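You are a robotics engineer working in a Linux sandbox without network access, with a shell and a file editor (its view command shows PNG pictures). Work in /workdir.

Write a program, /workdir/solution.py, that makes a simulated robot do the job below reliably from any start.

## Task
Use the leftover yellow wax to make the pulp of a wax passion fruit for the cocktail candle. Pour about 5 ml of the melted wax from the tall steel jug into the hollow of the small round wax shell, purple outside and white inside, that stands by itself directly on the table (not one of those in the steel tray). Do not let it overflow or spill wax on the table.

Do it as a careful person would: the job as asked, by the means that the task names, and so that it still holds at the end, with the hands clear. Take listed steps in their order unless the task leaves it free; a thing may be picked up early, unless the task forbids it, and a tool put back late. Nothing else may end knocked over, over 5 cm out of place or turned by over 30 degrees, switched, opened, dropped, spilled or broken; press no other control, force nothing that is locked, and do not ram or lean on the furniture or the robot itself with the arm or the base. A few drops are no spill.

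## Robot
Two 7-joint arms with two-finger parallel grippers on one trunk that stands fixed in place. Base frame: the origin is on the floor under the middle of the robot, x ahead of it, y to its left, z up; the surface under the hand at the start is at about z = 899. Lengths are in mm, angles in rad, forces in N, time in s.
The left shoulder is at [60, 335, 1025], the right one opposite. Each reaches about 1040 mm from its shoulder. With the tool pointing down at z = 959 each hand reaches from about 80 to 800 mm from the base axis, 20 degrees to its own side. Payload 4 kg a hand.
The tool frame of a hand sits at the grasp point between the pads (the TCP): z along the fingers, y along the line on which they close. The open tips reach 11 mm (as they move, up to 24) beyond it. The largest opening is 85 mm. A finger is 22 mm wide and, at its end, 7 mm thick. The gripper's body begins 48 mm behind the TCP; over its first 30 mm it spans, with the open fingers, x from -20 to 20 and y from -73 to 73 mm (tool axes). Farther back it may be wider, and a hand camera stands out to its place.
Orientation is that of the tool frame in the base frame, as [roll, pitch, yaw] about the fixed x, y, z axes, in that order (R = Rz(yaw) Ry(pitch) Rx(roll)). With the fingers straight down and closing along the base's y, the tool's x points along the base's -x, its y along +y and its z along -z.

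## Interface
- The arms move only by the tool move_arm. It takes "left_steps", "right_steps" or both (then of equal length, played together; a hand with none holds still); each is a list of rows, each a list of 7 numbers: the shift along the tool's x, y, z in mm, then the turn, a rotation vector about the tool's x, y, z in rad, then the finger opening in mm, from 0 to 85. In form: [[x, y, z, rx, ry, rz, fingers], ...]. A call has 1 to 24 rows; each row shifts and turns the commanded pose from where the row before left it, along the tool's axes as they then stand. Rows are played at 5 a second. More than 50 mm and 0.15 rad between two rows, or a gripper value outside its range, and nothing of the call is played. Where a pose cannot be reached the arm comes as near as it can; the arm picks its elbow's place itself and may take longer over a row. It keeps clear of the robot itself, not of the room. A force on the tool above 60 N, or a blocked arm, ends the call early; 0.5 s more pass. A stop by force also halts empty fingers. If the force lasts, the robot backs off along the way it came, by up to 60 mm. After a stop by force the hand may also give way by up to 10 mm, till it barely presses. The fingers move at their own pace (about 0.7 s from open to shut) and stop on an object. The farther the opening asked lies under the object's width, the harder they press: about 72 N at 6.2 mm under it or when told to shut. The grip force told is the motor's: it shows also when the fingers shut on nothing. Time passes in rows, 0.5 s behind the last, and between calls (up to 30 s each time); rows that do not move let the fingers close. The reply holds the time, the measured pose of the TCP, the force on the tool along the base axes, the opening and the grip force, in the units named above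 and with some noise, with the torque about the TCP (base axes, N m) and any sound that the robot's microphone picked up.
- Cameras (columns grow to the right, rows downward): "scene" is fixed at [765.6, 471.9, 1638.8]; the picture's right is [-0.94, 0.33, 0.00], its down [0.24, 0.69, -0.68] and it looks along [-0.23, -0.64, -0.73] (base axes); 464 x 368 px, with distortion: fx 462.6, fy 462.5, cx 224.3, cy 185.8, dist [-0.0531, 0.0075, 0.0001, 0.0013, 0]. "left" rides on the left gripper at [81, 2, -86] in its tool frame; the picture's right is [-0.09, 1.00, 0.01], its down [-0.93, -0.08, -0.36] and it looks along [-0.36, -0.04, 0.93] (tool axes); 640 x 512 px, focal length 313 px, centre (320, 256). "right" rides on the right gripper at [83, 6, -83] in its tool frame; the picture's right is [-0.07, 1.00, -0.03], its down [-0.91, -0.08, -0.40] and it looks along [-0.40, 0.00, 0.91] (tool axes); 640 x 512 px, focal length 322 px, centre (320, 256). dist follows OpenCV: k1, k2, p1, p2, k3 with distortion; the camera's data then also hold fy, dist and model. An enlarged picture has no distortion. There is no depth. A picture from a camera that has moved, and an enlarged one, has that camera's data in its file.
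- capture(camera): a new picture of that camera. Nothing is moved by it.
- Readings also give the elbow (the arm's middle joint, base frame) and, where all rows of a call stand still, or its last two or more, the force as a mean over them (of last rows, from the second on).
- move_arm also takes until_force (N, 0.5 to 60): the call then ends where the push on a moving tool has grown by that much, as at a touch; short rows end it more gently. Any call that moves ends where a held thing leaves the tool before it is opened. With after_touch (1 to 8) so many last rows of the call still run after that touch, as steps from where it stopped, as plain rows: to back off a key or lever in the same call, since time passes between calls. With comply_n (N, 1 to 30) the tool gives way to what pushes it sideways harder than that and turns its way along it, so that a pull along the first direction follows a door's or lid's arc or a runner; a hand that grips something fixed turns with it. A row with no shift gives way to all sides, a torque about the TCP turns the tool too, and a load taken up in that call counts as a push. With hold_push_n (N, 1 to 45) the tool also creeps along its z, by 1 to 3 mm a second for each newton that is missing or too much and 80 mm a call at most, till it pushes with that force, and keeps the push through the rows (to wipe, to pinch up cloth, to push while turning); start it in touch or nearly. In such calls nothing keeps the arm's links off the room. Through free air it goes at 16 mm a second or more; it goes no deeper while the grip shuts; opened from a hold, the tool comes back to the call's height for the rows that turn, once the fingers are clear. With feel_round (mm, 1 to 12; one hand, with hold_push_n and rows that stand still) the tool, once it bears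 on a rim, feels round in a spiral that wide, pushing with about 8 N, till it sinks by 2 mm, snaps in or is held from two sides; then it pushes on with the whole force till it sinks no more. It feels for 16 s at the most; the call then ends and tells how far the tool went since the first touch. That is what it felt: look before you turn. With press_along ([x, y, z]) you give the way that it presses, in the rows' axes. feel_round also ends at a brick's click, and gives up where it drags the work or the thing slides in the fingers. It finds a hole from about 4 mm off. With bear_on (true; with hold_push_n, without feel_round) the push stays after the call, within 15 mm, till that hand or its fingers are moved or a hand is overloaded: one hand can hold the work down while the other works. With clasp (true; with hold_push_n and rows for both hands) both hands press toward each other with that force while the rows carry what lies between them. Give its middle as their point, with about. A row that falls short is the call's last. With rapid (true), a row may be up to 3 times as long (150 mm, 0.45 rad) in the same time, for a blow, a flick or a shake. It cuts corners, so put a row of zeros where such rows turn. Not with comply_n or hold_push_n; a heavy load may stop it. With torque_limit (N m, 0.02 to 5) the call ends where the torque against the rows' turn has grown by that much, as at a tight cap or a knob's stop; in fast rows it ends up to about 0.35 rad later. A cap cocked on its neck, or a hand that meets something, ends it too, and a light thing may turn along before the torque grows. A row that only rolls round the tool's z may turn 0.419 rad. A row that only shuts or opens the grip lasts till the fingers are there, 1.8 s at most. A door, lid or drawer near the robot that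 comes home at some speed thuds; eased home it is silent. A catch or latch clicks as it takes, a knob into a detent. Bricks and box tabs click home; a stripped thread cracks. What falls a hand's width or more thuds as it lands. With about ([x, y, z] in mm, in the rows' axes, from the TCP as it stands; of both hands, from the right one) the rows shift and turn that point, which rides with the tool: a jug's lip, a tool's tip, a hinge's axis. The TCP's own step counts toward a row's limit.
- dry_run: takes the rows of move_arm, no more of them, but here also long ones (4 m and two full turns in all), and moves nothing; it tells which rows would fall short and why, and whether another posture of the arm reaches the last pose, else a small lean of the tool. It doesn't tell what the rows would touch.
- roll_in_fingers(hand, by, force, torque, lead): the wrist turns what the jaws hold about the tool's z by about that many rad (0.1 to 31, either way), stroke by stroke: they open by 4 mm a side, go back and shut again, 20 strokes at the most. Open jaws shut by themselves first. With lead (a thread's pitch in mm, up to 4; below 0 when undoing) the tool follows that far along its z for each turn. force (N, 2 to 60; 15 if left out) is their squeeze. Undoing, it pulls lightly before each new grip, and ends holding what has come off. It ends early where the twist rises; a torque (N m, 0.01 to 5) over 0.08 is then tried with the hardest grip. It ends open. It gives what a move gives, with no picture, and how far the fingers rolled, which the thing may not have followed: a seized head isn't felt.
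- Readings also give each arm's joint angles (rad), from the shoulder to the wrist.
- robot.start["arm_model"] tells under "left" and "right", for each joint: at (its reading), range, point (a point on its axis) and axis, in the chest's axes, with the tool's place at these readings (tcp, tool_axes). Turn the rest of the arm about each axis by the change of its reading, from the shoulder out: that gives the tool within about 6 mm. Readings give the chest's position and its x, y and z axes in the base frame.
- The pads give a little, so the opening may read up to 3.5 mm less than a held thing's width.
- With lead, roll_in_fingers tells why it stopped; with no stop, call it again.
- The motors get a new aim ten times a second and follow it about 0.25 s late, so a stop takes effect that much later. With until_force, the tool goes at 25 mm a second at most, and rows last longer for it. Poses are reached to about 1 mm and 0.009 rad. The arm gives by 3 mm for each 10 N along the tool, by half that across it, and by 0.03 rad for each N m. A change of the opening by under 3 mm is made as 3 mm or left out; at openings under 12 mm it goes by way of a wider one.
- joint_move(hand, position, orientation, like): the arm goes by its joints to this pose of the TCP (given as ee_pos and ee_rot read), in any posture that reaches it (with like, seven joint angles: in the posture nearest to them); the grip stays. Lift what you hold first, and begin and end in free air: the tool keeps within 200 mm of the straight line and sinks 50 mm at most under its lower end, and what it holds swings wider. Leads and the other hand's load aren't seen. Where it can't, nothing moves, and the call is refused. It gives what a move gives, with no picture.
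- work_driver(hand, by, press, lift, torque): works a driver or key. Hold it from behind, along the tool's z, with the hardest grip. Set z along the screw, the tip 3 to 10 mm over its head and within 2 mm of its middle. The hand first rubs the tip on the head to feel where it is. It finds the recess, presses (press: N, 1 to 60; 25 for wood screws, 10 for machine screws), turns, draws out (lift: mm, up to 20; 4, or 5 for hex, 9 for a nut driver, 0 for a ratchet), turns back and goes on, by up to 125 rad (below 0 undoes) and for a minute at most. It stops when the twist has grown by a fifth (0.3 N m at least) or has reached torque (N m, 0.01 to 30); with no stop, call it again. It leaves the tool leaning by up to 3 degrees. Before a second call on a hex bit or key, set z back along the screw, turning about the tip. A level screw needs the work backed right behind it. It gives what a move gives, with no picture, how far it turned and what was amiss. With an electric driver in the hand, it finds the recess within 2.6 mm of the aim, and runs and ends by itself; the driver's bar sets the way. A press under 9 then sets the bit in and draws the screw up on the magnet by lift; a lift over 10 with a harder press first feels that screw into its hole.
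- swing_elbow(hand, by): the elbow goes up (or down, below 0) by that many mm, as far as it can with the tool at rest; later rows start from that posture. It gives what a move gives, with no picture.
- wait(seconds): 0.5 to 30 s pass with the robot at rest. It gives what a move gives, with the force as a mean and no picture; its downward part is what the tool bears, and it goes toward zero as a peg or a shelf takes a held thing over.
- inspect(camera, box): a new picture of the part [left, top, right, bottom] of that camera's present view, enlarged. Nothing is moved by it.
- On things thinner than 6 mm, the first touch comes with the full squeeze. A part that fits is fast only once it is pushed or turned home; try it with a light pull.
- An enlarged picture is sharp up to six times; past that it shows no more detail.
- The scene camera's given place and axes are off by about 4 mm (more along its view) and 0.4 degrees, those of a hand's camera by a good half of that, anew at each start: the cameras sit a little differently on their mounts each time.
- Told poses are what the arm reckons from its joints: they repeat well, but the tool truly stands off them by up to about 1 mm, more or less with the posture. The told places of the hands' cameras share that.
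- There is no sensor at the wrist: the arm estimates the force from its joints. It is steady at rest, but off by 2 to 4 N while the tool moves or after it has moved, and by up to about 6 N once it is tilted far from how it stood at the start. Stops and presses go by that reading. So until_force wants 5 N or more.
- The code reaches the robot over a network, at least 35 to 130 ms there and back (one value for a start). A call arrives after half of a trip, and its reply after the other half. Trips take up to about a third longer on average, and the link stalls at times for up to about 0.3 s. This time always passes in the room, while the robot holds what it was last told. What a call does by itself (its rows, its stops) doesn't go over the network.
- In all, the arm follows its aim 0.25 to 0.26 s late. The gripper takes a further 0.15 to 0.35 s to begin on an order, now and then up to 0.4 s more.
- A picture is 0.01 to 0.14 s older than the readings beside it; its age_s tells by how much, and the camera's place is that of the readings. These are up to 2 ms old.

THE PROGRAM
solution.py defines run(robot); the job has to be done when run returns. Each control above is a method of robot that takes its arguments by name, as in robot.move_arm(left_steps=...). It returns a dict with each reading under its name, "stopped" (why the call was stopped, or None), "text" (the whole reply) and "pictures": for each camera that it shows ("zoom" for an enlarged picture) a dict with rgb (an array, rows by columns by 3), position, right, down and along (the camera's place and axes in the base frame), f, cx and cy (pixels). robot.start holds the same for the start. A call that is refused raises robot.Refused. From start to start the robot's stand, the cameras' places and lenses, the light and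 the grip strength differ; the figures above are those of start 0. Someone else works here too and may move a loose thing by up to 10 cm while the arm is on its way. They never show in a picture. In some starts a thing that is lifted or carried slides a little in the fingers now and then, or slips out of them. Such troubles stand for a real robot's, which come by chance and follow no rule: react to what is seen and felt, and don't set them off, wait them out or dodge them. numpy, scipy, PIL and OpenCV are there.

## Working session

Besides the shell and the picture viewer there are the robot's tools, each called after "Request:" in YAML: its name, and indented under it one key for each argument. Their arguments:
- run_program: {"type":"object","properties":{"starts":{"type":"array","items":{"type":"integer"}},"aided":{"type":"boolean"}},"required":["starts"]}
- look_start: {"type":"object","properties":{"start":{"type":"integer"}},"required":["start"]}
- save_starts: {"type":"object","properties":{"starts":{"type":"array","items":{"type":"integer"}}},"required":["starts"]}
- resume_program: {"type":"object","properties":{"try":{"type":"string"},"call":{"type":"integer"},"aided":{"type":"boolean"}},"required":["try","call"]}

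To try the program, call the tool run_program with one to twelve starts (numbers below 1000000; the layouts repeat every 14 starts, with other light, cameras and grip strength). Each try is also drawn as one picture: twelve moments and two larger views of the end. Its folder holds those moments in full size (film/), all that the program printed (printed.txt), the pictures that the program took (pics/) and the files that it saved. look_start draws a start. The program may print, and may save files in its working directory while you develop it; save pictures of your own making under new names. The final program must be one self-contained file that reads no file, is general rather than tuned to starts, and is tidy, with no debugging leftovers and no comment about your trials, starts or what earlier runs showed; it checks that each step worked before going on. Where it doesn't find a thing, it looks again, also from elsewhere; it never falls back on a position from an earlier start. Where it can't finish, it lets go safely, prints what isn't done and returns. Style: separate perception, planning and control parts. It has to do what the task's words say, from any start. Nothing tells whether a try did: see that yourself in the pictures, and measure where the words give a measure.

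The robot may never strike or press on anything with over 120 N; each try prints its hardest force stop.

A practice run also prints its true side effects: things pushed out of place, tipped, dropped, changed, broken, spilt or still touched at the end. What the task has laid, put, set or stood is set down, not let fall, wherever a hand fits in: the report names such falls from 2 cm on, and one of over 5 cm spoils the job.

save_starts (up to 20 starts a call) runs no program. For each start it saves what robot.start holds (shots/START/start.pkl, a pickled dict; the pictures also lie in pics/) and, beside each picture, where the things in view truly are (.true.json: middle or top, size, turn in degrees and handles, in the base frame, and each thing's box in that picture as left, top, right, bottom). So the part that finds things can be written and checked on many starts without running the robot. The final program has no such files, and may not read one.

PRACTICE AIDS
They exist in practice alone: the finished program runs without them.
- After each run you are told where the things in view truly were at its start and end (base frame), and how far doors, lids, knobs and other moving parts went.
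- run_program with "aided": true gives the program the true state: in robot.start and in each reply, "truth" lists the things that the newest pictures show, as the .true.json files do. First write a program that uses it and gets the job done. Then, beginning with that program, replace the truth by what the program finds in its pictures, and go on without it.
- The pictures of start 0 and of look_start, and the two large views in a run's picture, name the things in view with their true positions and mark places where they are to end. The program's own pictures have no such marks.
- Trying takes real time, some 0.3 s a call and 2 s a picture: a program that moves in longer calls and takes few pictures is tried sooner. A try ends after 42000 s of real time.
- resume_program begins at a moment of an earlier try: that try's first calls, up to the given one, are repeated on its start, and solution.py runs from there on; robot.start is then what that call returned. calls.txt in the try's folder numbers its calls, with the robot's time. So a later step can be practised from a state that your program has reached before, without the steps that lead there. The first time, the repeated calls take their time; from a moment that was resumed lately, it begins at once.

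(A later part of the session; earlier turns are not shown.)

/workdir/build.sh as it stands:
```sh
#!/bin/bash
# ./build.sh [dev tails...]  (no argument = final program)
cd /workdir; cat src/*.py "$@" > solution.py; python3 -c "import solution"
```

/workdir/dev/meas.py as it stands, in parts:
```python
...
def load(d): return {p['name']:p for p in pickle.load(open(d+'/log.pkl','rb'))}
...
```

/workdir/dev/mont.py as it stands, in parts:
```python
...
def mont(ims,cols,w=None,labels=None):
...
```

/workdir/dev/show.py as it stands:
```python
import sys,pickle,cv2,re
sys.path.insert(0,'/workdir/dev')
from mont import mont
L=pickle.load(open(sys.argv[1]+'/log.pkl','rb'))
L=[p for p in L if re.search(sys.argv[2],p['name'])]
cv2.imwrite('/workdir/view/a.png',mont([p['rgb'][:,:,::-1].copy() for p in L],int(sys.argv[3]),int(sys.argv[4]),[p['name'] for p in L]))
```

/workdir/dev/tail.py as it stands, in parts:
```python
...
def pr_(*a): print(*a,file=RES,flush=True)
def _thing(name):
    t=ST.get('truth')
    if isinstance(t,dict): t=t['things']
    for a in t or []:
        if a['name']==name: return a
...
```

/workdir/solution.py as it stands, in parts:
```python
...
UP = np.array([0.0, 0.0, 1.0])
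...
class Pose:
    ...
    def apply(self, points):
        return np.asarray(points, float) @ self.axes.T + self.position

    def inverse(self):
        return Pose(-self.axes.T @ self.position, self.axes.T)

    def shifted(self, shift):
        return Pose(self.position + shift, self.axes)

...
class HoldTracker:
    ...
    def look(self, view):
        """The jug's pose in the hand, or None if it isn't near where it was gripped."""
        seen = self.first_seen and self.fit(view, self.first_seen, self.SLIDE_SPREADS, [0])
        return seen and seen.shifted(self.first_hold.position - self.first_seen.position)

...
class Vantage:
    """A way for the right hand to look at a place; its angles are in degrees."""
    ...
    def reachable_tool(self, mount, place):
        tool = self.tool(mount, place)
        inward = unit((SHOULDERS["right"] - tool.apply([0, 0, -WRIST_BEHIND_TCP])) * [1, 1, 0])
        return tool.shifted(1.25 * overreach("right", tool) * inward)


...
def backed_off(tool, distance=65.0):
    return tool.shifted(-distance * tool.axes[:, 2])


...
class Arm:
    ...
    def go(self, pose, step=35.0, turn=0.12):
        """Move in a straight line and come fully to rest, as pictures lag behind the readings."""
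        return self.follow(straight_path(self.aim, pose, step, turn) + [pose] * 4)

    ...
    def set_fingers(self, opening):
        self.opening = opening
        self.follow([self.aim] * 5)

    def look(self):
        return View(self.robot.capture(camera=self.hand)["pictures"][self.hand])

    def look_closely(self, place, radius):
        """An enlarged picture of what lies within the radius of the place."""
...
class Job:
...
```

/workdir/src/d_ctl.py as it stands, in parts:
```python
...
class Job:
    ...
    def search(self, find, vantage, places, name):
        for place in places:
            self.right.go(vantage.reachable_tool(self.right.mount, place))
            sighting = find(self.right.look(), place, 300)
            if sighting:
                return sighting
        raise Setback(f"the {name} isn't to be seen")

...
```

Request:
run_program:
  starts: [200,201,202,203,204,205,206,207,208,209,210,211]

```text
start 200: the program ran to its end; ended at 327 s after 183 calls; force stops 0; side effects: pot is still touched; picture: runs/024_start200/film.png
truly, at the start (base frame, mm): steel pouring jug middle [666.0, -97.0, 985.0], turned 29.0 degrees; wax fruit shell middle [783.0, -7.0, 918.0], turned -94.0 degrees; waxy teaspoon middle [513.0, -222.0, 913.0], turned 16.0 degrees
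truly, at the end (base frame, mm): steel pouring jug middle [541.0, 252.0, 1130.0], turned 33.0 degrees; wax fruit shell middle [783.0, -7.0, 918.0], turned -94.0 degrees; kitchen scale tare button middle [623.0, 364.0, 926.0], slid to -0.0 (shut 0.0, open 2.0); cardboard wick holder middle [818.0, 128.0, 1073.0], turned -108.0 degrees; dial thermometer middle [738.0, -650.0, 1014.0], turned -97.0 degrees; cocktail glass candle middle [817.0, 128.0, 1010.0], turned -108.0 degrees; trivet middle [570.0, -545.0, 916.0], turned -54.0 degrees; waxy teaspoon middle [513.0, -222.0, 913.0], turned 16.0 degrees; kitchen scale middle [650.0, 463.0, 916.0], turned -48.0 degrees; thermometer stand middle [736.0, -651.0, 937.0], turned -97.0 degrees; garland stem middle [888.0, -426.0, 939.0], turned to -0.0 degrees (shut 0.0, open 70.0); garland stem middle [882.0, -339.0, 932.0], turned to 0.6 degrees (shut 0.0, open 70.0)
truly, parts that move: kitchen scale tare button slides from 0 (shut) to 2 (open) mm: -0 at the start, -0 to -0 on the way, -0 at the end; garland stem turns from 0 (shut) to 70 (open) degrees: -0 at the start, -0 to -0 on the way, -0 at the end; garland stem turns from 0 (shut) to 70 (open) degrees: 0.1 at the start, 0.1 to 0.1 on the way, 0.1 at the end; garland stem turns from 0 (shut) to 70 (open) degrees: 0 at the start, 0 to 0 on the way, 0 at the end; garland stem turns from 0 (shut) to 70 (open) degrees: -0 at the start, -0 to -0 on the way, -0 at the end; garland stem turns from 0 (shut) to 70 (open) degrees: 0.4 at the start, 0.4 to 0.4 on the way, 0.4 at the end; garland stem turns from 0 (shut) to 70 (open) degrees: 0.6 at the start, 0.6 to 0.6 on the way, 0.6 at the end; garland stem turns from 0 (shut) to 70 (open) degrees: 0 at the start, 0 to 0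 on the way, 0 at the end
Beginning again: the jug has slid too far in the fingers.
Beginning again: the jug has slid too far in the fingers.
Beginning again: the jug has been moved.
Beginning again: the jug isn't to be seen.
Beginning again: the jug isn't to be seen.
Beginning again: the jug isn't to be seen.
Beginning again: the jug isn't to be seen.
Beginning again: the jug isn't to be seen.
Beginning again: the jug isn't to be seen.
Not done: the jug isn't to be seen. The shell holds about 0.0 of the 5 ml of wax.

start 201: the program ran to its end; ended at 206 s after 120 calls; force stops 0; side effects: none; picture: runs/024_start201/film.png
truly, at the start (base frame, mm): steel pouring jug middle [741.0, -45.0, 973.0], turned 38.0 degrees; wax fruit shell middle [833.0, 37.0, 906.0], turned -75.0 degrees; waxy teaspoon middle [683.0, -198.0, 902.0], turned 28.0 degrees
truly, at the end (base frame, mm): steel pouring jug middle [740.0, -43.0, 973.0], turned 39.0 degrees; wax fruit shell middle [833.0, 37.0, 906.0], turned -75.0 degrees; kitchen scale tare button middle [550.0, 430.0, 915.0], slid to -0.0 (shut 0.0, open 2.0); waxy teaspoon middle [683.0, -198.0, 902.0], turned 28.0 degrees; kitchen scale middle [631.0, 492.0, 905.0], turned -85.0 degrees; cardboard wick holder middle [925.0, 173.0, 1062.0], turned -51.0 degrees; cocktail glass candle middle [924.0, 171.0, 998.0], turned -51.0 degrees
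truly, parts that move: kitchen scale tare button slides from 0 (shut) to 2 (open) mm: -0 at the start, -0 to -0 on the way, -0 at the end; garland stem turns from 0 (shut) to 70 (open) degrees: 0 at the start, 0 to 0 on the way, 0 at the end; garland stem turns from 0 (shut) to 70 (open) degrees: 0.1 at the start, 0.1 to 0.1 on the way, 0.1 at the end; garland stem turns from 0 (shut) to 70 (open) degrees: 0 at the start, 0 to 0 on the way, 0 at the end; garland stem turns from 0 (shut) to 70 (open) degrees: -0 at the start, -0 to -0 on the way, -0 at the end; garland stem turns from 0 (shut) to 70 (open) degrees: 0.4 at the start, 0.4 to 0.4 on the way, 0.4 at the end; garland stem turns from 0 (shut) to 70 (open) degrees: 0.6 at the start, 0.6 to 0.6 on the way, 0.6 at the end; garland stem turns from 0 (shut) to 70 (open) degrees: 0 at the start, 0 to 0 on the way, 0 at the end
Poured about 5.0 ml of wax into the shell and put the jug back.

start 202: the program ran to its end; ended at 307 s after 180 calls; force stops 0; side effects: pot tipped; pot is still touched; picture: runs/024_start202/film.png
truly, at the start (base frame, mm): steel pouring jug middle [725.0, -168.0, 968.0], turned 38.0 degrees; wax fruit shell middle [818.0, -89.0, 901.0], turned -78.0 degrees; waxy teaspoon middle [574.0, -309.0, 897.0], turned -53.0 degrees; kitchen scale tare button middle [599.0, 364.0, 910.0], slid to -0.0 (shut 0.0, open 2.0)
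truly, at the end (base frame, mm): steel pouring jug middle [515.0, 221.0, 1108.0], turned 43.0 degrees; wax fruit shell middle [818.0, -89.0, 901.0], turned -78.0 degrees; kitchen scale tare button middle [599.0, 364.0, 910.0], slid to -0.0 (shut 0.0, open 2.0); kitchen scale middle [690.0, 411.0, 899.0], turned -95.0 degrees; cardboard wick holder middle [874.0, 31.0, 1057.0], turned -48.0 degrees; cocktail glass candle middle [873.0, 29.0, 993.0], turned -48.0 degrees; garland stem middle [974.0, 286.0, 919.0], turned to -0.0 degrees (shut 0.0, open 70.0); garland stem middle [967.0, 361.0, 916.0], turned to -0.0 degrees (shut 0.0, open 70.0); garland stem middle [977.0, 230.0, 920.0], turned to -0.4 degrees (shut 0.0, open 70.0); yellow wax cube middle [751.0, 584.0, 904.0], turned -98.0 degrees; yellow wax cube middle [793.0, 577.0, 904.0], turned -108.0 degrees; garland stem middle [977.0, 131.0, 916.0], turned to 0.0 degrees (shut 0.0, open 70.0); yellow wax cube middle [757.0, 612.0, 904.0], turned -93.0 degrees; yellow wax cube middle [791.0, 605.0, 904.0], turned -109.0 degrees; garland stem middle [960.0, 47.0, 917.0], turned to 0.4 degrees (shut 0.0, open 70.0); wax cube tub middle [776.0, 623.0, 910.0], turned -101.0 degrees
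truly, parts that move: kitchen scale tare button slides from 0 (shut) to 2 (open) mm: -0 at the start, -0 to -0 on the way, -0 at the end; garland stem turns from 0 (shut) to 70 (open) degrees: 0 at the start, 0 to 0 on the way, 0 at the end; garland stem turns from 0 (shut) to 70 (open) degrees: 0.1 at the start, 0.1 to 0.1 on the way, 0.1 at the end; garland stem turns from 0 (shut) to 70 (open) degrees: 0 at the start, 0 to 0 on the way, 0 at the end; garland stem turns from 0 (shut) to 70 (open) degrees: 0 at the start, 0 to 0 on the way, 0 at the end; garland stem turns from 0 (shut) to 70 (open) degrees: 0.4 at the start, 0.4 to 0.4 on the way, 0.4 at the end; garland stem turns from 0 (shut) to 70 (open) degrees: 0.6 at the start, 0.6 to 0.6 on the way, 0.6 at the end; garland stem turns from 0 (shut) to 70 (open) degrees: 0 at the start, 0 to 0 on the way, 0 at the end
Beginning again: the jug has slid too far in the fingers.
Beginning again: the jug isn't to be seen.
Beginning again: the jug isn't to be seen.
Beginning again: the jug isn't to be seen.
Beginning again: the jug isn't where it was seen.
Beginning again: the jug isn't where it was seen.
Beginning again: the jug isn't where it was seen.
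Beginning again: the jug isn't where it was seen.
Beginning again: the jug isn't where it was seen.
Not done: the shell isn't to be seen. The shell holds about 0.0 of the 5 ml of wax.

start 203: the program ran to its end; ended at 214 s after 120 calls; force stops 0; side effects: none; picture: runs/024_start203/film.png
truly, at the start (base frame, mm): steel pouring jug middle [675.0, -77.0, 975.0], turned 19.0 degrees; wax fruit shell middle [769.0, -6.0, 908.0], turned -95.0 degrees; kitchen scale tare button middle [514.0, 412.0, 917.0], slid to -0.0 (shut 0.0, open 2.0)
truly, at the end (base frame, mm): steel pouring jug middle [674.0, -75.0, 975.0], turned 20.0 degrees; wax fruit shell middle [769.0, -6.0, 908.0], turned -95.0 degrees; kitchen scale tare button middle [514.0, 412.0, 917.0], slid to -0.0 (shut 0.0, open 2.0); cardboard wick holder middle [813.0, 104.0, 1064.0], turned -135.0 degrees; cocktail glass candle middle [811.0, 105.0, 1001.0], turned -135.0 degrees; kitchen scale middle [606.0, 457.0, 907.0], turned -97.0 degrees; waxy teaspoon middle [632.0, -291.0, 905.0], turned -36.0 degrees
truly, parts that move: kitchen scale tare button slides from 0 (shut) to 2 (open) mm: -0 at the start, -0 to -0 on the way, -0 at the end; garland stem turns from 0 (shut) to 70 (open) degrees: 0 at the start, 0 to 0 on the way, 0 at the end; garland stem turns from 0 (shut) to 70 (open) degrees: 0.1 at the start, 0.1 to 0.1 on the way, 0.1 at the end; garland stem turns from 0 (shut) to 70 (open) degrees: 0 at the start, 0 to 0 on the way, 0 at the end; garland stem turns from 0 (shut) to 70 (open) degrees: 0 at the start, 0 to 0 on the way, 0 at the end; garland stem turns from 0 (shut) to 70 (open) degrees: 0.5 at the start, 0.5 to 0.5 on the way, 0.5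 at the end; garland stem turns from 0 (shut) to 70 (open) degrees: 0.6 at the start, 0.6 to 0.6 on the way, 0.6 at the end; garland stem turns from 0 (shut) to 70 (open) degrees: 0 at the start, 0 to 0 on the way, 0 at the end
Poured about 4.8 ml of wax into the shell and put the jug back.

start 204: the program ran to its end; ended at 220 s after 122 calls; force stops 0; side effects: none; picture: runs/024_start204/film.png
truly, at the start (base frame, mm): steel pouring jug middle [697.0, -23.0, 984.0], turned 36.0 degrees; wax fruit shell middle [783.0, 78.0, 917.0], turned -106.0 degrees; waxy teaspoon middle [557.0, -214.0, 913.0], turned 1.0 degrees; cardboard wick holder middle [806.0, 215.0, 1073.0], turned -89.0 degrees; cocktail glass candle middle [804.0, 214.0, 1009.0], turned -89.0 degrees
truly, at the end (base frame, mm): steel pouring jug middle [696.0, -22.0, 984.0], turned 37.0 degrees; wax fruit shell middle [783.0, 78.0, 917.0], turned -106.0 degrees; cardboard wick holder middle [806.0, 215.0, 1073.0], turned -89.0 degrees; cocktail glass candle middle [804.0, 214.0, 1009.0], turned -89.0 degrees; waxy teaspoon middle [557.0, -214.0, 913.0], turned 1.0 degrees
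truly, parts that move: garland stem turns from 0 (shut) to 70 (open) degrees: 0 at the start, 0 to 0 on the way, 0 at the end; garland stem turns from 0 (shut) to 70 (open) degrees: 0.1 at the start, 0.1 to 0.1 on the way, 0.1 at the end; garland stem turns from 0 (shut) to 70 (open) degrees: 0 at the start, 0 to 0 on the way, 0 at the end; garland stem turns from 0 (shut) to 70 (open) degrees: 0 at the start, 0 to 0 on the way, 0 at the end; garland stem turns from 0 (shut) to 70 (open) degrees: 0.4 at the start, 0.4 to 0.4 on the way, 0.4 at the end; garland stem turns from 0 (shut) to 70 (open) degrees: 0.6 at the start, 0.6 to 0.6 on the way, 0.6 at the end; garland stem turns from 0 (shut) to 70 (open) degrees: 0 at the start, 0 to 0 on the way, 0 at the end; garland stem turns from 0 (shut) to 70 (open) degrees: -0.4 at the start, -0.4 to -0.4 on the way, -0.4 at the end
Poured about 5.2 ml of wax into the shell and put the jug back.

start 205: the program ran to its end; ended at 210 s after 120 calls; force stops 0; side effects: none; picture: runs/024_start205/film.png
truly, at the start (base frame, mm): steel pouring jug middle [689.0, -66.0, 976.0], turned 25.0 degrees; wax fruit shell middle [778.0, 11.0, 909.0], turned -108.0 degrees; waxy teaspoon middle [620.0, -216.0, 906.0], turned -5.0 degrees
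truly, at the end (base frame, mm): steel pouring jug middle [689.0, -65.0, 976.0], turned 25.0 degrees; wax fruit shell middle [778.0, 11.0, 909.0], turned -108.0 degrees; waxy teaspoon middle [620.0, -216.0, 906.0], turned -5.0 degrees; cardboard wick holder middle [867.0, 145.0, 1065.0], turned -63.0 degrees; cocktail glass candle middle [866.0, 143.0, 1001.0], turned -63.0 degrees; kitchen scale middle [580.0, 506.0, 908.0], turned -85.0 degrees
truly, parts that move: kitchen scale tare button slides from 0 (shut) to 2 (open) mm: -0 at the start, -0 to -0 on the way, -0 at the end; garland stem turns from 0 (shut) to 70 (open) degrees: 0 at the start, 0 to 0 on the way, 0 at the end; garland stem turns from 0 (shut) to 70 (open) degrees: 0.2 at the start, 0.2 to 0.2 on the way, 0.2 at the end; garland stem turns from 0 (shut) to 70 (open) degrees: 0 at the start, 0 to 0 on the way, 0 at the end; garland stem turns from 0 (shut) to 70 (open) degrees: 0 at the start, 0 to 0 on the way, 0 at the end; garland stem turns from 0 (shut) to 70 (open) degrees: 0.5 at the start, 0.5 to 0.5 on the way, 0.5 at the end; garland stem turns from 0 (shut) to 70 (open) degrees: 0.6 at the start, 0.6 to 0.6 on the way, 0.6 at the end; garland stem turns from 0 (shut) to 70 (open) degrees: 0 at the start, 0 to 0 on the way, 0 at the end
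Poured about 5.1 ml of wax into the shell and put the jug back.

start 206: the program ran to its end; ended at 201 s after 110 calls; force stops 0; side effects: none; picture: runs/024_start206/film.png
truly, at the start (base frame, mm): steel pouring jug middle [656.0, -61.0, 969.0], turned 47.0 degrees; wax fruit shell middle [787.0, 25.0, 902.0], turned -86.0 degrees; waxy teaspoon middle [537.0, -263.0, 898.0], turned -42.0 degrees
truly, at the end (base frame, mm): steel pouring jug middle [656.0, -60.0, 969.0], turned 46.0 degrees; wax fruit shell middle [787.0, 25.0, 902.0], turned -86.0 degrees; cardboard wick holder middle [834.0, 154.0, 1058.0], turned -148.0 degrees; waxy teaspoon middle [537.0, -263.0, 898.0], turned -42.0 degrees; cocktail glass candle middle [832.0, 155.0, 994.0], turned -148.0 degrees
truly, parts that move: kitchen scale tare button slides from 0 (shut) to 2 (open) mm: -0 at the start, -0 to -0 on the way, -0 at the end; garland stem turns from 0 (shut) to 70 (open) degrees: 0 at the start, 0 to 0 on the way, 0 at the end; garland stem turns from 0 (shut) to 70 (open) degrees: 0.2 at the start, 0.2 to 0.2 on the way, 0.2 at the end; garland stem turns from 0 (shut) to 70 (open) degrees: 0 at the start, 0 to 0 on the way, 0 at the end; garland stem turns from 0 (shut) to 70 (open) degrees: 0 at the start, 0 to 0 on the way, 0 at the end; garland stem turns from 0 (shut) to 70 (open) degrees: 0.5 at the start, 0.5 to 0.5 on the way, 0.5 at the end; garland stem turns from 0 (shut) to 70 (open) degrees: 0.6 at the start, 0.6 to 0.6 on the way, 0.6 at the end; garland stem turns from 0 (shut) to 70 (open) degrees: 0 at the start, 0 to 0 on the way, 0 at the end
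Poured about 4.9 ml of wax into the shell and put the jug back.

start 207: the program ran to its end; ended at 216 s after 126 calls; force stops 0; side effects: none; picture: runs/024_start207/film.png
truly, at the start (base frame, mm): steel pouring jug middle [668.0, -31.0, 981.0], turned 41.0 degrees; wax fruit shell middle [754.0, 78.0, 914.0], turned -111.0 degrees; waxy teaspoon middle [563.0, -247.0, 911.0], turned 28.0 degrees; trivet middle [545.0, -508.0, 912.0], turned -131.0 degrees; kitchen scale tare button middle [536.0, 551.0, 922.0], slid to -0.0 (shut 0.0, open 2.0)
truly, at the end (base frame, mm): steel pouring jug middle [667.0, -30.0, 981.0], turned 40.0 degrees; wax fruit shell middle [754.0, 78.0, 914.0], turned -111.0 degrees; cardboard wick holder middle [844.0, 213.0, 1070.0], turned -66.0 degrees; cocktail glass candle middle [842.0, 212.0, 1006.0], turned -66.0 degrees; waxy teaspoon middle [563.0, -247.0, 911.0], turned 28.0 degrees
truly, parts that move: kitchen scale tare button slides from 0 (shut) to 2 (open) mm: -0 at the start, -0 to -0 on the way, -0 at the end; garland stem turns from 0 (shut) to 70 (open) degrees: -0 at the start, -0 to -0 on the way, -0 at the end; garland stem turns from 0 (shut) to 70 (open) degrees: 0 at the start, 0 to 0 on the way, 0 at the end; garland stem turns from 0 (shut) to 70 (open) degrees: -0 at the start, -0 to -0 on the way, -0 at the end; garland stem turns from 0 (shut) to 70 (open) degrees: 0 at the start, 0 to 0 on the way, 0 at the end; garland stem turns from 0 (shut) to 70 (open) degrees: 0.6 at the start, 0.6 to 0.6 on the way, 0.6 at the end; garland stem turns from 0 (shut) to 70 (open) degrees: 0.3 at the start, 0.3 to 0.3 on the way, 0.3 at the end; garland stem turns from 0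 (shut) to 70 (open) degrees: 0 at the start, 0 to 0 on the way, 0 at the end
Poured about 5.0 ml of wax into the shell and put the jug back.

start 208: the program ran to its end; ended at 237 s after 136 calls; force stops 0; side effects: none; picture: runs/024_start208/film.png
truly, at the start (base frame, mm): steel pouring jug middle [663.0, -78.0, 982.0], turned 37.0 degrees; wax fruit shell middle [768.0, 12.0, 915.0], turned -98.0 degrees; waxy teaspoon middle [620.0, -175.0, 912.0], turned 2.0 degrees
truly, at the end (base frame, mm): steel pouring jug middle [664.0, -76.0, 982.0], turned 37.0 degrees; wax fruit shell middle [768.0, 12.0, 915.0], turned -98.0 degrees; waxy teaspoon middle [620.0, -175.0, 912.0], turned 2.0 degrees; cardboard wick holder middle [862.0, 129.0, 1071.0], turned -86.0 degrees; cocktail glass candle middle [860.0, 128.0, 1007.0], turned -86.0 degrees; kitchen scale middle [637.0, 495.0, 913.0], turned -112.0 degrees
truly, parts that move: kitchen scale tare button slides from 0 (shut) to 2 (open) mm: -0 at the start, -0 to -0 on the way, -0 at the end; garland stem turns from 0 (shut) to 70 (open) degrees: -0 at the start, -0 to -0 on the way, -0 at the end; garland stem turns from 0 (shut) to 70 (open) degrees: 0 at the start, 0 to 0 on the way, 0 at the end; garland stem turns from 0 (shut) to 70 (open) degrees: 0 at the start, 0 to 0 on the way, 0 at the end; garland stem turns from 0 (shut) to 70 (open) degrees: -0 at the start, -0 to -0 on the way, -0 at the end; garland stem turns from 0 (shut) to 70 (open) degrees: 0.3 at the start, 0.3 to 0.3 on the way, 0.3 at the end; garland stem turns from 0 (shut) to 70 (open) degrees: 0.6 at the start, 0.6 to 0.6 on the way, 0.6 at the end; garland stem turns from 0 (shut) to 70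 (open) degrees: 0 at the start, 0 to 0 on the way, 0 at the end
Poured about 4.7 ml of wax into the shell and put the jug back.

start 209: the program ran to its end; ended at 221 s after 128 calls; force stops 0; side effects: none; picture: runs/024_start209/film.png
truly, at the start (base frame, mm): steel pouring jug middle [671.0, -44.0, 968.0], turned 56.0 degrees; wax fruit shell middle [754.0, 32.0, 901.0], turned -77.0 degrees; waxy teaspoon middle [552.0, -171.0, 897.0], turned 32.0 degrees
truly, at the end (base frame, mm): steel pouring jug middle [670.0, -44.0, 968.0], turned 56.0 degrees; wax fruit shell middle [754.0, 32.0, 901.0], turned -77.0 degrees; waxy teaspoon middle [552.0, -171.0, 897.0], turned 32.0 degrees; cardboard wick holder middle [841.0, 206.0, 1057.0], turned -141.0 degrees; cocktail glass candle middle [839.0, 207.0, 993.0], turned -141.0 degrees; kitchen scale middle [565.0, 552.0, 899.0], turned -140.0 degrees
truly, parts that move: garland stem turns from 0 (shut) to 70 (open) degrees: 0 at the start, 0 to 0 on the way, 0 at the end; garland stem turns from 0 (shut) to 70 (open) degrees: 0.1 at the start, 0.1 to 0.1 on the way, 0.1 at the end; garland stem turns from 0 (shut) to 70 (open) degrees: 0 at the start, 0 to 0 on the way, 0 at the end; garland stem turns from 0 (shut) to 70 (open) degrees: -0 at the start, -0 to -0 on the way, -0 at the end; garland stem turns from 0 (shut) to 70 (open) degrees: 0.4 at the start, 0.4 to 0.4 on the way, 0.4 at the end; garland stem turns from 0 (shut) to 70 (open) degrees: 0.6 at the start, 0.6 to 0.6 on the way, 0.6 at the end; garland stem turns from 0 (shut) to 70 (open) degrees: 0 at the start, 0 to 0 on the way, 0 at the end; garland stem turns from 0 (shut) to 70 (open) degrees: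 -0.4 at the start, -0.4 to -0.4 on the way, -0.4 at the end
Poured about 4.8 ml of wax into the shell and put the jug back.

start 210: the program ran to its end; ended at 214 s after 118 calls; force stops 0; side effects: none; picture: runs/024_start210/film.png
truly, at the start (base frame, mm): steel pouring jug middle [689.0, -47.0, 977.0], turned 52.0 degrees; wax fruit shell middle [800.0, 28.0, 910.0], turned -103.0 degrees; waxy teaspoon middle [649.0, -209.0, 905.0], turned 34.0 degrees
truly, at the end (base frame, mm): steel pouring jug middle [688.0, -46.0, 977.0], turned 52.0 degrees; wax fruit shell middle [800.0, 28.0, 910.0], turned -103.0 degrees; cardboard wick holder middle [785.0, 199.0, 1066.0], turned -130.0 degrees; cocktail glass candle middle [782.0, 200.0, 1002.0], turned -130.0 degrees; kitchen scale tare button middle [603.0, 412.0, 918.0], slid to -0.0 (shut 0.0, open 2.0); waxy teaspoon middle [649.0, -209.0, 905.0], turned 34.0 degrees; kitchen scale middle [652.0, 502.0, 908.0], turned -61.0 degrees
truly, parts that move: kitchen scale tare button slides from 0 (shut) to 2 (open) mm: -0 at the start, -0 to -0 on the way, -0 at the end; garland stem turns from 0 (shut) to 70 (open) degrees: 0 at the start, 0 to 0 on the way, 0 at the end; garland stem turns from 0 (shut) to 70 (open) degrees: 0.2 at the start, 0.2 to 0.2 on the way, 0.2 at the end; garland stem turns from 0 (shut) to 70 (open) degrees: 0 at the start, 0 to 0 on the way, 0 at the end; garland stem turns from 0 (shut) to 70 (open) degrees: 0 at the start, 0 to 0 on the way, 0 at the end; garland stem turns from 0 (shut) to 70 (open) degrees: 0.5 at the start, 0.5 to 0.5 on the way, 0.5 at the end; garland stem turns from 0 (shut) to 70 (open) degrees: 0.6 at the start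, 0.6 to 0.6 on the way, 0.6 at the end; garland stem turns from 0 (shut) to 70 (open) degrees: 0 at the start, 0 to 0 on the way, 0 at the end
Poured about 4.7 ml of wax into the shell and put the jug back.

start 211: the program ran to its end; ended at 236 s after 136 calls; force stops 0; side effects: none; picture: runs/024_start211/film.png
truly, at the start (base frame, mm): steel pouring jug middle [747.0, -44.0, 981.0], turned 44.0 degrees; wax fruit shell middle [846.0, 33.0, 914.0], turned -111.0 degrees; kitchen scale tare button middle [588.0, 404.0, 923.0], slid to -0.0 (shut 0.0, open 2.0); waxy teaspoon middle [731.0, -215.0, 910.0], turned 9.0 degrees; trivet middle [666.0, -472.0, 912.0], turned -75.0 degrees
truly, at the end (base frame, mm): steel pouring jug middle [746.0, -44.0, 981.0], turned 45.0 degrees; wax fruit shell middle [846.0, 33.0, 914.0], turned -111.0 degrees; kitchen scale tare button middle [588.0, 404.0, 923.0], slid to -0.0 (shut 0.0, open 2.0); waxy teaspoon middle [731.0, -215.0, 910.0], turned 9.0 degrees; cardboard wick holder middle [883.0, 260.0, 1070.0], turned -80.0 degrees; cocktail glass candle middle [881.0, 259.0, 1006.0], turned -80.0 degrees; kitchen scale middle [640.0, 492.0, 913.0], turned -63.0 degrees
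truly, parts that move: kitchen scale tare button slides from 0 (shut) to 2 (open) mm: -0 at the start, -0 to -0 on the way, -0 at the end; garland stem turns from 0 (shut) to 70 (open) degrees: -0 at the start, -0 to -0 on the way, -0 at the end; garland stem turns from 0 (shut) to 70 (open) degrees: 0 at the start, 0 to 0 on the way, 0 at the end; garland stem turns from 0 (shut) to 70 (open) degrees: 0 at the start, 0 to 0 on the way, 0 at the end; garland stem turns from 0 (shut) to 70 (open) degrees: -0 at the start, -0 to -0 on the way, -0 at the end; garland stem turns from 0 (shut) to 70 (open) degrees: 0.4 at the start, 0.4 to 0.4 on the way, 0.4 at the end; garland stem turns from 0 (shut) to 70 (open) degrees: 0.6 at the start, 0.6 to 0.6 on the way, 0.6 at the end; garland stem turns from 0 (shut) to 70 (open) degrees: 0 at the start, 0 to 0 on the way, 0 at the end
Poured about 5.3 ml of wax into the shell and put the jug back.
```

View /workdir/runs/024_start202/film.png

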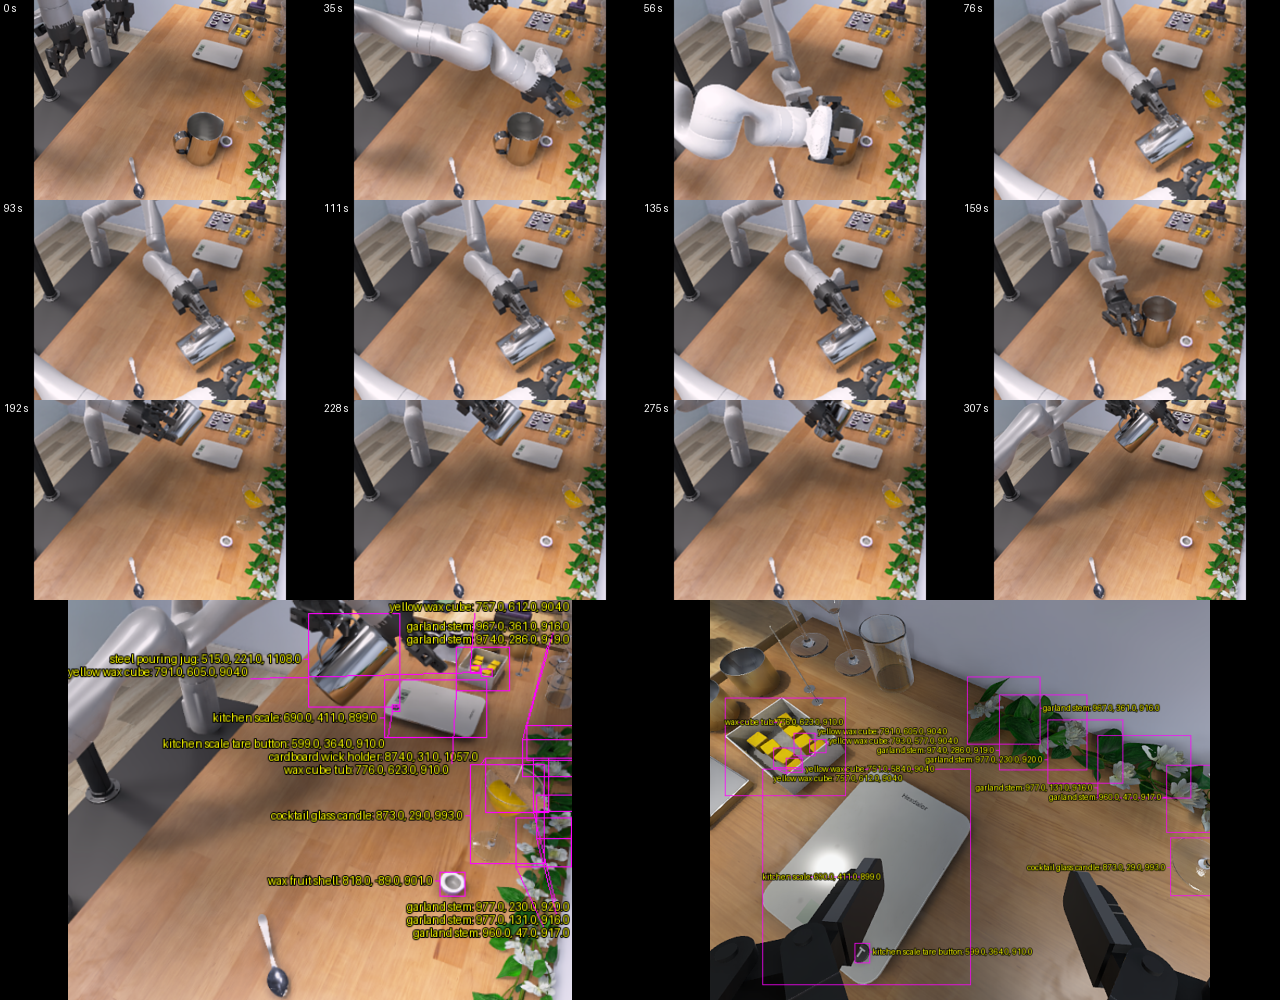

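```bash
cd /workdir; ls runs/024_start202 runs/024_start202/film; ls runs/024_start202/pics | grep png | tr '\n' ' '; echo; cut -c1-110 runs/024_start202/calls.txt | sed -n '18,80p'
```

```text
runs/024_start202:
calls.txt
film
film.png
pics
printed.txt
solution.py

runs/024_start202/film:
00_0s.png
01_35s.png
02_56s.png
03_76s.png
04_93s.png
05_111s.png
06_135s.png
07_159s.png
08_192s.png
09_228s.png
10_275s.png
11_307s.png
000_left.png 000_right.png 000_scene.png 008_right.png 010_zoom.png 013_right.png 015_zoom.png 016_right.png 018_zoom.png 021_zoom.png 023_zoom.png 026_zoom.png 030_zoom.png 031_left.png 033_zoom.png 036_left.png 040_zoom.png 041_left.png 045_zoom.png 046_left.png 050_zoom.png 051_left.png 055_zoom.png 056_left.png 060_zoom.png 061_left.png 065_zoom.png 066_left.png 070_zoom.png 071_left.png 075_zoom.png 076_left.png 080_zoom.png 081_left.png 084_zoom.png 085_left.png 089_zoom.png 090_left.png 094_zoom.png 095_left.png 098_zoom.png 099_left.png 105_left.png 107_left.png 116_right.png 118_right.png 120_right.png 123_right.png 127_right.png 129_right.png 132_right.png 134_right.png 139_right.png 141_right.png 143_right.png 145_right.png 150_right.png 152_right.png 154_zoom.png 159_right.png 161_right.png 163_zoom.png 168_right.png 170_zoom.png 174_right.png 177_right.png 179_zoom.png 183_right.png 185_right.png 188_zoom.png 192_right.png 194_right.png 196_right.png 199_zoom.png 201_right.png 203_right.png 205_right.png 207_right.png 209_right.png 
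18 47.4 s move_arm
19 47.4 s inspect
20 50.4 s move_arm
21 50.4 s inspect
22 53.4 s move_arm
23 55.7 s move_arm
24 55.7 s inspect
25 56.2 s capture
26 59.1 s move_arm
27 59.1 s inspect
28 61.3 s move_arm
29 61.4 s capture
30 66.8 s move_arm
31 69.8 s move_arm
32 69.8 s inspect
33 69.9 s capture
34 71.8 s move_arm
35 75.7 s move_arm
36 75.7 s inspect
37 75.8 s capture
38 77.7 s move_arm
39 81.6 s move_arm
40 81.7 s inspect
41 81.7 s capture
42 83.6 s move_arm
43 87.5 s move_arm
44 87.5 s inspect
45 87.6 s capture
46 89.5 s move_arm
47 93.4 s move_arm
48 93.5 s inspect
49 93.5 s capture
50 95.5 s move_arm
51 99.5 s move_arm
52 99.5 s inspect
53 99.6 s capture
54 101.5 s move_arm
55 105.4 s move_arm
56 105.4 s inspect
57 105.5 s capture
58 107.4 s move_arm
59 111.3 s move_arm
60 111.3 s inspect
61 111.4 s capture
62 113.3 s move_arm
63 117.2 s move_arm
64 117.2 s inspect
65 117.3 s capture
66 119.3 s move_arm
67 123.2 s move_arm
68 123.3 s inspect
69 123.3 s capture
70 125.4 s move_arm
71 129.3 s move_arm
72 129.4 s inspect
73 129.4 s capture
74 131.3 s move_arm
75 135.2 s move_arm
76 135.3 s inspect
77 135.3 s capture
78 137.2 s move_arm
79 141.2 s move_arm
80 141.2 s inspect
```

```bash
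cd /workdir && cut -c1-110 runs/024_start202/calls.txt | sed -n '80,102p' | tr '\n' ';'; echo; ls runs/024_start200/pics | grep png | tr '\n' ' '; cat dev/mont.py; cat dev/lib.py | head -40; cat runs/024_start202/pics/107_left.json; python3 - <<'EOF'
import sys,cv2
sys.path.insert(0,'/workdir/dev')
from mont import mont
fs=['031_left','090_left','095_left','099_left','105_left','107_left']
ims=[cv2.imread('/workdir/runs/024_start202/pics/%s.png'%f) for f in fs]
cv2.imwrite('/workdir/view/a.png',mont(ims,3,460,fs))
EOF
```

```text
80 141.2 s inspect;81 141.3 s capture;82 142.9 s move_arm;83 148.4 s move_arm;84 151.2 s move_arm;85 151.2 s capture;86 153.1 s move_arm;87 153.1 s capture;88 155.0 s move_arm;89 156.9 s move_arm;90 159.4 s move_arm;91 161.6 s move_arm;92 165.3 s move_arm;93 169.3 s move_arm;94 169.3 s capture;95 171.9 s move_arm;96 171.9 s capture;97 175.3 s move_arm;98 175.3 s capture;99 179.4 s move_arm;100 179.5 s capture;101 181.4 s move_arm;102 183.0 s move_arm;
000_left.png 000_right.png 000_scene.png 008_right.png 010_zoom.png 013_zoom.png 014_right.png 016_zoom.png 019_zoom.png 021_zoom.png 024_zoom.png 028_zoom.png 029_left.png 031_zoom.png 034_left.png 038_zoom.png 039_left.png 043_zoom.png 044_left.png 048_zoom.png 049_left.png 054_left.png 056_left.png 066_right.png 068_zoom.png 071_zoom.png 072_right.png 074_zoom.png 077_zoom.png 079_zoom.png 082_zoom.png 085_zoom.png 086_left.png 089_zoom.png 091_left.png 095_zoom.png 096_left.png 100_zoom.png 101_left.png 106_left.png 108_left.png 116_right.png 119_right.png 121_right.png 123_zoom.png 125_right.png 128_zoom.png 129_right.png 131_zoom.png 133_zoom.png 135_zoom.png 140_right.png 142_right.png 145_right.png 147_right.png 151_right.png 154_right.png 156_right.png 158_right.png 163_right.png 165_right.png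 167_right.png 169_right.png 174_right.png 176_right.png 178_right.png 180_right.png 185_right.png 187_right.png 189_right.png 192_right.png 196_right.png 198_right.png 200_right.png 203_right.png 207_right.png 209_right.png 211_right.png 214_right.png import sys,cv2,numpy as np,os
def mont(ims,cols,w=None,labels=None):
    if w: ims=[cv2.resize(i,(w,int(i.shape[0]*w/i.shape[1])),interpolation=cv2.INTER_AREA if w<i.shape[1] else cv2.INTER_CUBIC) for i in ims]
    H=max(i.shape[0] for i in ims); W=max(i.shape[1] for i in ims)
    rows=(len(ims)+cols-1)//cols
    out=np.zeros((rows*H,cols*W,3),np.uint8)
    for k,i in enumerate(ims):
        out[k//cols*H:k//cols*H+i.shape[0],k%cols*W:k%cols*W+i.shape[1]]=i
        if labels: cv2.putText(out,labels[k],(k%cols*W+3,k//cols*H+14),0,0.45,(0,0,255),1)
    return out
if __name__=='__main__':
    out,cols,w=sys.argv[1],int(sys.argv[2]),int(sys.argv[3]); fs=sys.argv[4:]
    cv2.imwrite(out,mont([cv2.imread(f) for f in fs],cols,w,[os.path.basename(f)[:-4] for f in fs]))
import sys,glob,time,pickle
exec(''.join(open(f).read() for f in sorted(glob.glob('/workdir/src/*.py'))))
sys.path.insert(0,'/workdir/dev'); import meas as M
from mont import mont
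def tj(p):
    j=M.thing(p,'steel pouring jug'); y=j['yaw']*DEG; return np.array(j['handles'][0])+tilted(y)@[93.3,0,55],y
def ts(p):
    s=M.thing(p,'wax fruit shell'); return np.array([*s['centre'][:2],(s['centre'][2]+10.6+s['foot_top_z'][0]+21.2+s['foot_top_z'][1])/3])
def overlay(v,pts,size=700,pad=15,col=(0,0,255)):
    uv=v.project(pts); ok=v.shows(pts); lo=np.maximum(uv[ok].min(0)-pad,0).astype(int); hi=np.minimum(uv[ok].max(0)+pad,v.size).astype(int)
    s=size/(hi-lo).max(); im=cv2.resize(v.rgb[lo[1]:hi[1],lo[0]:hi[0],::-1].astype(np.uint8),None,fx=s,fy=s,interpolation=cv2.INTER_CUBIC)
    for a in (uv[ok]-lo)*s-0.5: cv2.circle(im,tuple(np.round(a).astype(int)),1,col,-1)
    return im
def mount_of(d,hand='left'):
    S=pickle.load(open('/workdir/shots/%s/start.pkl'%d.split('start')[1],'rb'))
    return Pose(*M.pose_of(S,hand)).inverse()@View(S['pictures'][hand]).pose
{"position": [621.6, -154.8, 1091.8], "right": [-0.8059, -0.5909, -0.0365], "down": [-0.2231, 0.3602, -0.9058], "along": [0.5484, -0.7219, -0.4221], "f": 377.4, "cx": 320.0, "cy": 256.0, "age_s": 0.099}
```

View /workdir/view/a.png

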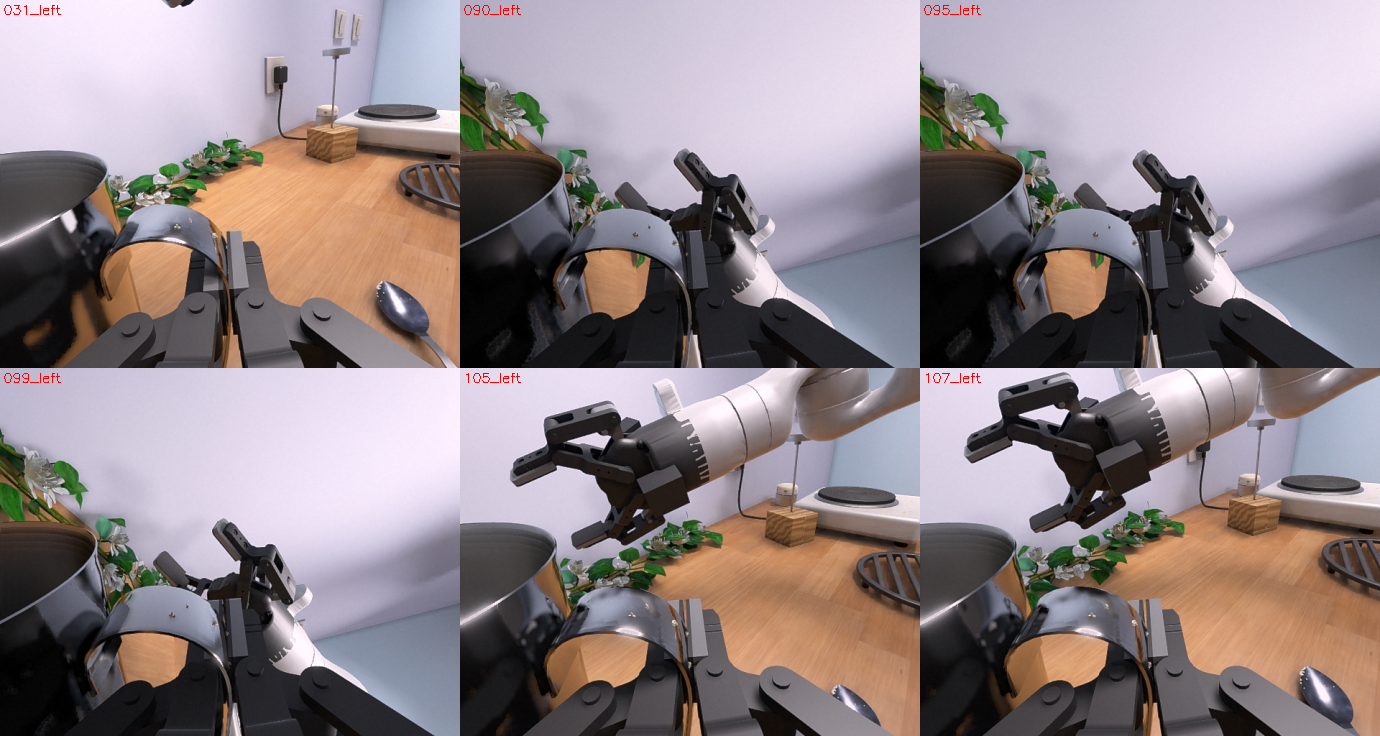

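```bash
cd /workdir && cp solution.py dev/clean_v1.py && cat > dev/x7.py <<'EOF'

def _run(robot):
    j=Job.__new__(Job); j.robot=robot
    st=dict(robot.wait(seconds=0.5)); st['pictures']={h:robot.capture(camera=h)['pictures'][h] for h in('left','right')}; robot.start=st
    j.left,j.right=Arm(robot,'left'),Arm(robot,'right'); j.left.opening=0
    tcp=j.left.pose.position.copy()
    j.right.go(j.right.aim.shifted(150*UP))
    j.right.go(Vantage(110,25,260,38,90).reachable_tool(j.right.mount,tcp))
    def snap(tag):
        j.left.look(); j.right.look_closely(tcp,80); t=_thing('steel pouring jug'); r=ST['read']
        pr_(tag,'w',j.left.width,'F',j.left.pose.axes.T@r['left_wrist_force'],'jug',t['centre'],t['yaw'],'handle in tool',j.left.pose.inverse().apply(t['handles'][0]))
    snap('held')
    j.left.set_fingers(22); snap('open')
    j.left.go(backed_off(j.left.aim),step=12); snap('back')
    j.left.go(j.left.aim.shifted(30*UP)); snap('up')
EOF
./build.sh dev/tail.py dev/x7.py
```

```text
(no output)
```

Request:
resume_program:
  try: "024_start202"
  call: 88
  aided: true

```text
start 202: the program ran to its end; ended at 168 s after 16 calls; force stops 0; side effects: pot is still touched; picture: runs/025_start202/film.png
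truly, at the start (base frame, mm): steel pouring jug middle [725.0, -168.0, 968.0], turned 38.0 degrees; wax fruit shell middle [818.0, -89.0, 901.0], turned -78.0 degrees; waxy teaspoon middle [574.0, -309.0, 897.0], turned -53.0 degrees; kitchen scale tare button middle [599.0, 364.0, 910.0], slid to -0.0 (shut 0.0, open 2.0)
truly, at the end (base frame, mm): steel pouring jug middle [689.0, -108.0, 998.0], turned 39.0 degrees; wax fruit shell middle [818.0, -89.0, 901.0], turned -78.0 degrees; waxy teaspoon middle [574.0, -309.0, 897.0], turned -53.0 degrees; garland stem middle [924.0, -416.0, 916.0], turned to 0.6 degrees (shut 0.0, open 70.0); garland stem middle [939.0, -349.0, 921.0], turned to 0.0 degrees (shut 0.0, open 70.0); garland stem middle [944.0, -268.0, 916.0], turned to 0.1 degrees (shut 0.0, open 70.0); garland stem middle [930.0, -505.0, 923.0], turned to 0.0 degrees (shut 0.0, open 70.0); cocktail glass candle middle [873.0, 29.0, 993.0], turned -48.0 degrees; cardboard wick holder middle [874.0, 31.0, 1057.0], turned -48.0 degrees; garland stem middle [953.0, -196.0, 922.0], turned to 0.0 degrees (shut 0.0, open 70.0); silk flower garland middle [947.0, -118.0, 916.0], turned -94.0 degrees; garland stem middle [927.0, -584.0, 916.0], turned to -0.0 degrees (shut 0.0, open 70.0); trivet middle [547.0, -629.0, 899.0], turned -81.0 degrees; garland stem middle [961.0, -38.0, 920.0], turned to 0.0 degrees (shut 0.0, open 70.0); thermometer stand middle [774.0, -714.0, 920.0], turned -115.0 degrees; garland stem middle [960.0, 47.0, 917.0], turned to 0.4 degrees (shut 0.0, open 70.0)
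truly, parts that move: kitchen scale tare button slides from 0 (shut) to 2 (open) mm: -0 at the start, -0 to -0 on the way, -0 at the end; garland stem turns from 0 (shut) to 70 (open) degrees: 0 at the start, 0 to 0 on the way, 0 at the end; garland stem turns from 0 (shut) to 70 (open) degrees: 0.1 at the start, 0.1 to 0.1 on the way, 0.1 at the end; garland stem turns from 0 (shut) to 70 (open) degrees: 0 at the start, 0 to 0 on the way, 0 at the end; garland stem turns from 0 (shut) to 70 (open) degrees: 0 at the start, 0 to 0 on the way, 0 at the end; garland stem turns from 0 (shut) to 70 (open) degrees: 0.4 at the start, 0.4 to 0.4 on the way, 0.4 at the end; garland stem turns from 0 (shut) to 70 (open) degrees: 0.6 at the start, 0.6 to 0.6 on the way, 0.6 at the end; garland stem turns from 0 (shut) to 70 (open) degrees: 0 at the start, 0 to 0 on the way, 0 at the end
```

```bash
cd /workdir && cat runs/025_start202/res.txt | cut -c1-250; python3 dev/show.py runs/025_start202 snap 4 380
```

```text
held w 2.3 F [-2.5  0.3 -1.9] jug [723.0, -165.0, 969.0] 38.0 handle in tool [-12.    0.   -9.7]
open w 22.0 F [-1.5  0.4 -0.5] jug [731.0, -159.0, 969.0] 38.0 handle in tool [-11.1 -10.7  -9.2]
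back w 22.0 F [-2.6  0.5 -0.6] jug [690.0, -108.0, 969.0] 39.0 handle in tool [-10.9 -10.3  -9.7]
up w 22.0 F [-2.3  1.  -1. ] jug [689.0, -108.0, 998.0] 39.0 handle in tool [-11.2  -9.4  -9. ]
```

View /workdir/view/a.png

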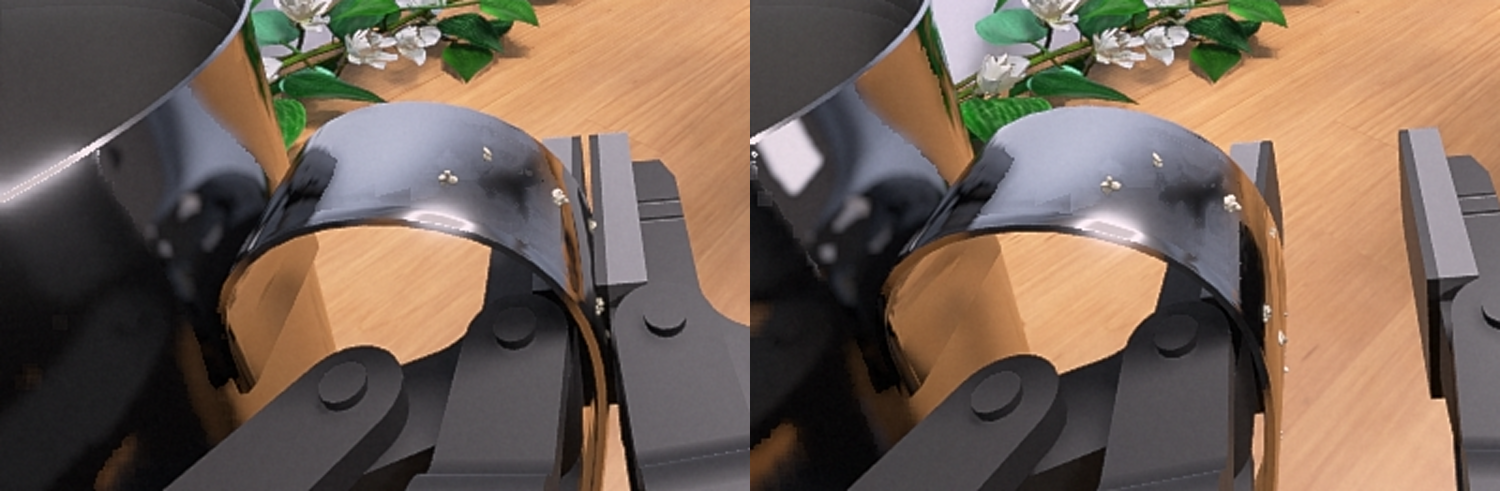

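```bash
cd /workdir; python3 - <<'EOF'
import glob,re
for d in sorted(glob.glob('/workdir/runs/0[12]*')):
    try: L=[l for l in open(d+'/res.txt') if l.startswith('hold')]
    except: continue
    out=[];last=None
    for l in L:
        m=re.search(r'\[(.*?)\]',l)
        try: v=[float(x) for x in m.group(1).split()]
        except: continue
        w=re.search(r' w ([\d.]+)',l)
        if last is None or max(abs(a-b) for a,b in zip(v,last))>2: out.append('(%.0f,%.0f w%s)'%(v[1],v[2],w and w.group(1))); last=v
    if len(out)>1: print(d[14:],' '.join(out))
EOF
python3 - <<'EOF'
import sys,cv2,pickle
sys.path.insert(0,'/workdir/dev')
from mont import mont
L=pickle.load(open('/workdir/runs/025_start202/log.pkl','rb'))
ims=[L[2]['rgb'][250:512,0:400,::-1].copy(),L[4]['rgb'][250:512,0:400,::-1].copy()]
cv2.imwrite('/workdir/view/a.png',mont(ims,2,750))
EOF
```

```text
016_start20 (3,-46 w2.8) (4,-49 w3.2) (3,-54 w3.2) (3,-58 w3.2) (3,-63 w3.7)
020_start11 (4,-46 w2.9) (-1,-46 w2.9)
020_start7 (4,-46 w2.9) (2,-45 w2.9) (-4,-45 w2.4)
021_start42 (4,-45 w2.9) (4,-42 w2.9) (1,-43 w2.9) (-3,-43 w2.9) (-6,-42 w2.5) (-10,-43 w2.5) (-13,-42 w2.5)
021_start43 (4,-46 w2.7) (0,-46 w2.7) (-3,-46 w2.4) (-9,-46 w2.4) (-13,-46 w2.4) (-23,-46 w3.3)
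021_start44 (3,-47 w2.8) (-3,-45 w2.8) (-9,-45 w2.5) (-12,-45 w2.5) (-19,-45 w3.6)
022_start19 (4,-46 w2.9) (0,-45 w2.9) (-2,-45 w2.9)
022_start44 (4,-46 w2.8) (2,-43 w2.8) (-1,-45 w2.8) (-7,-45 w2.5) (4,-46 w2.8)
```

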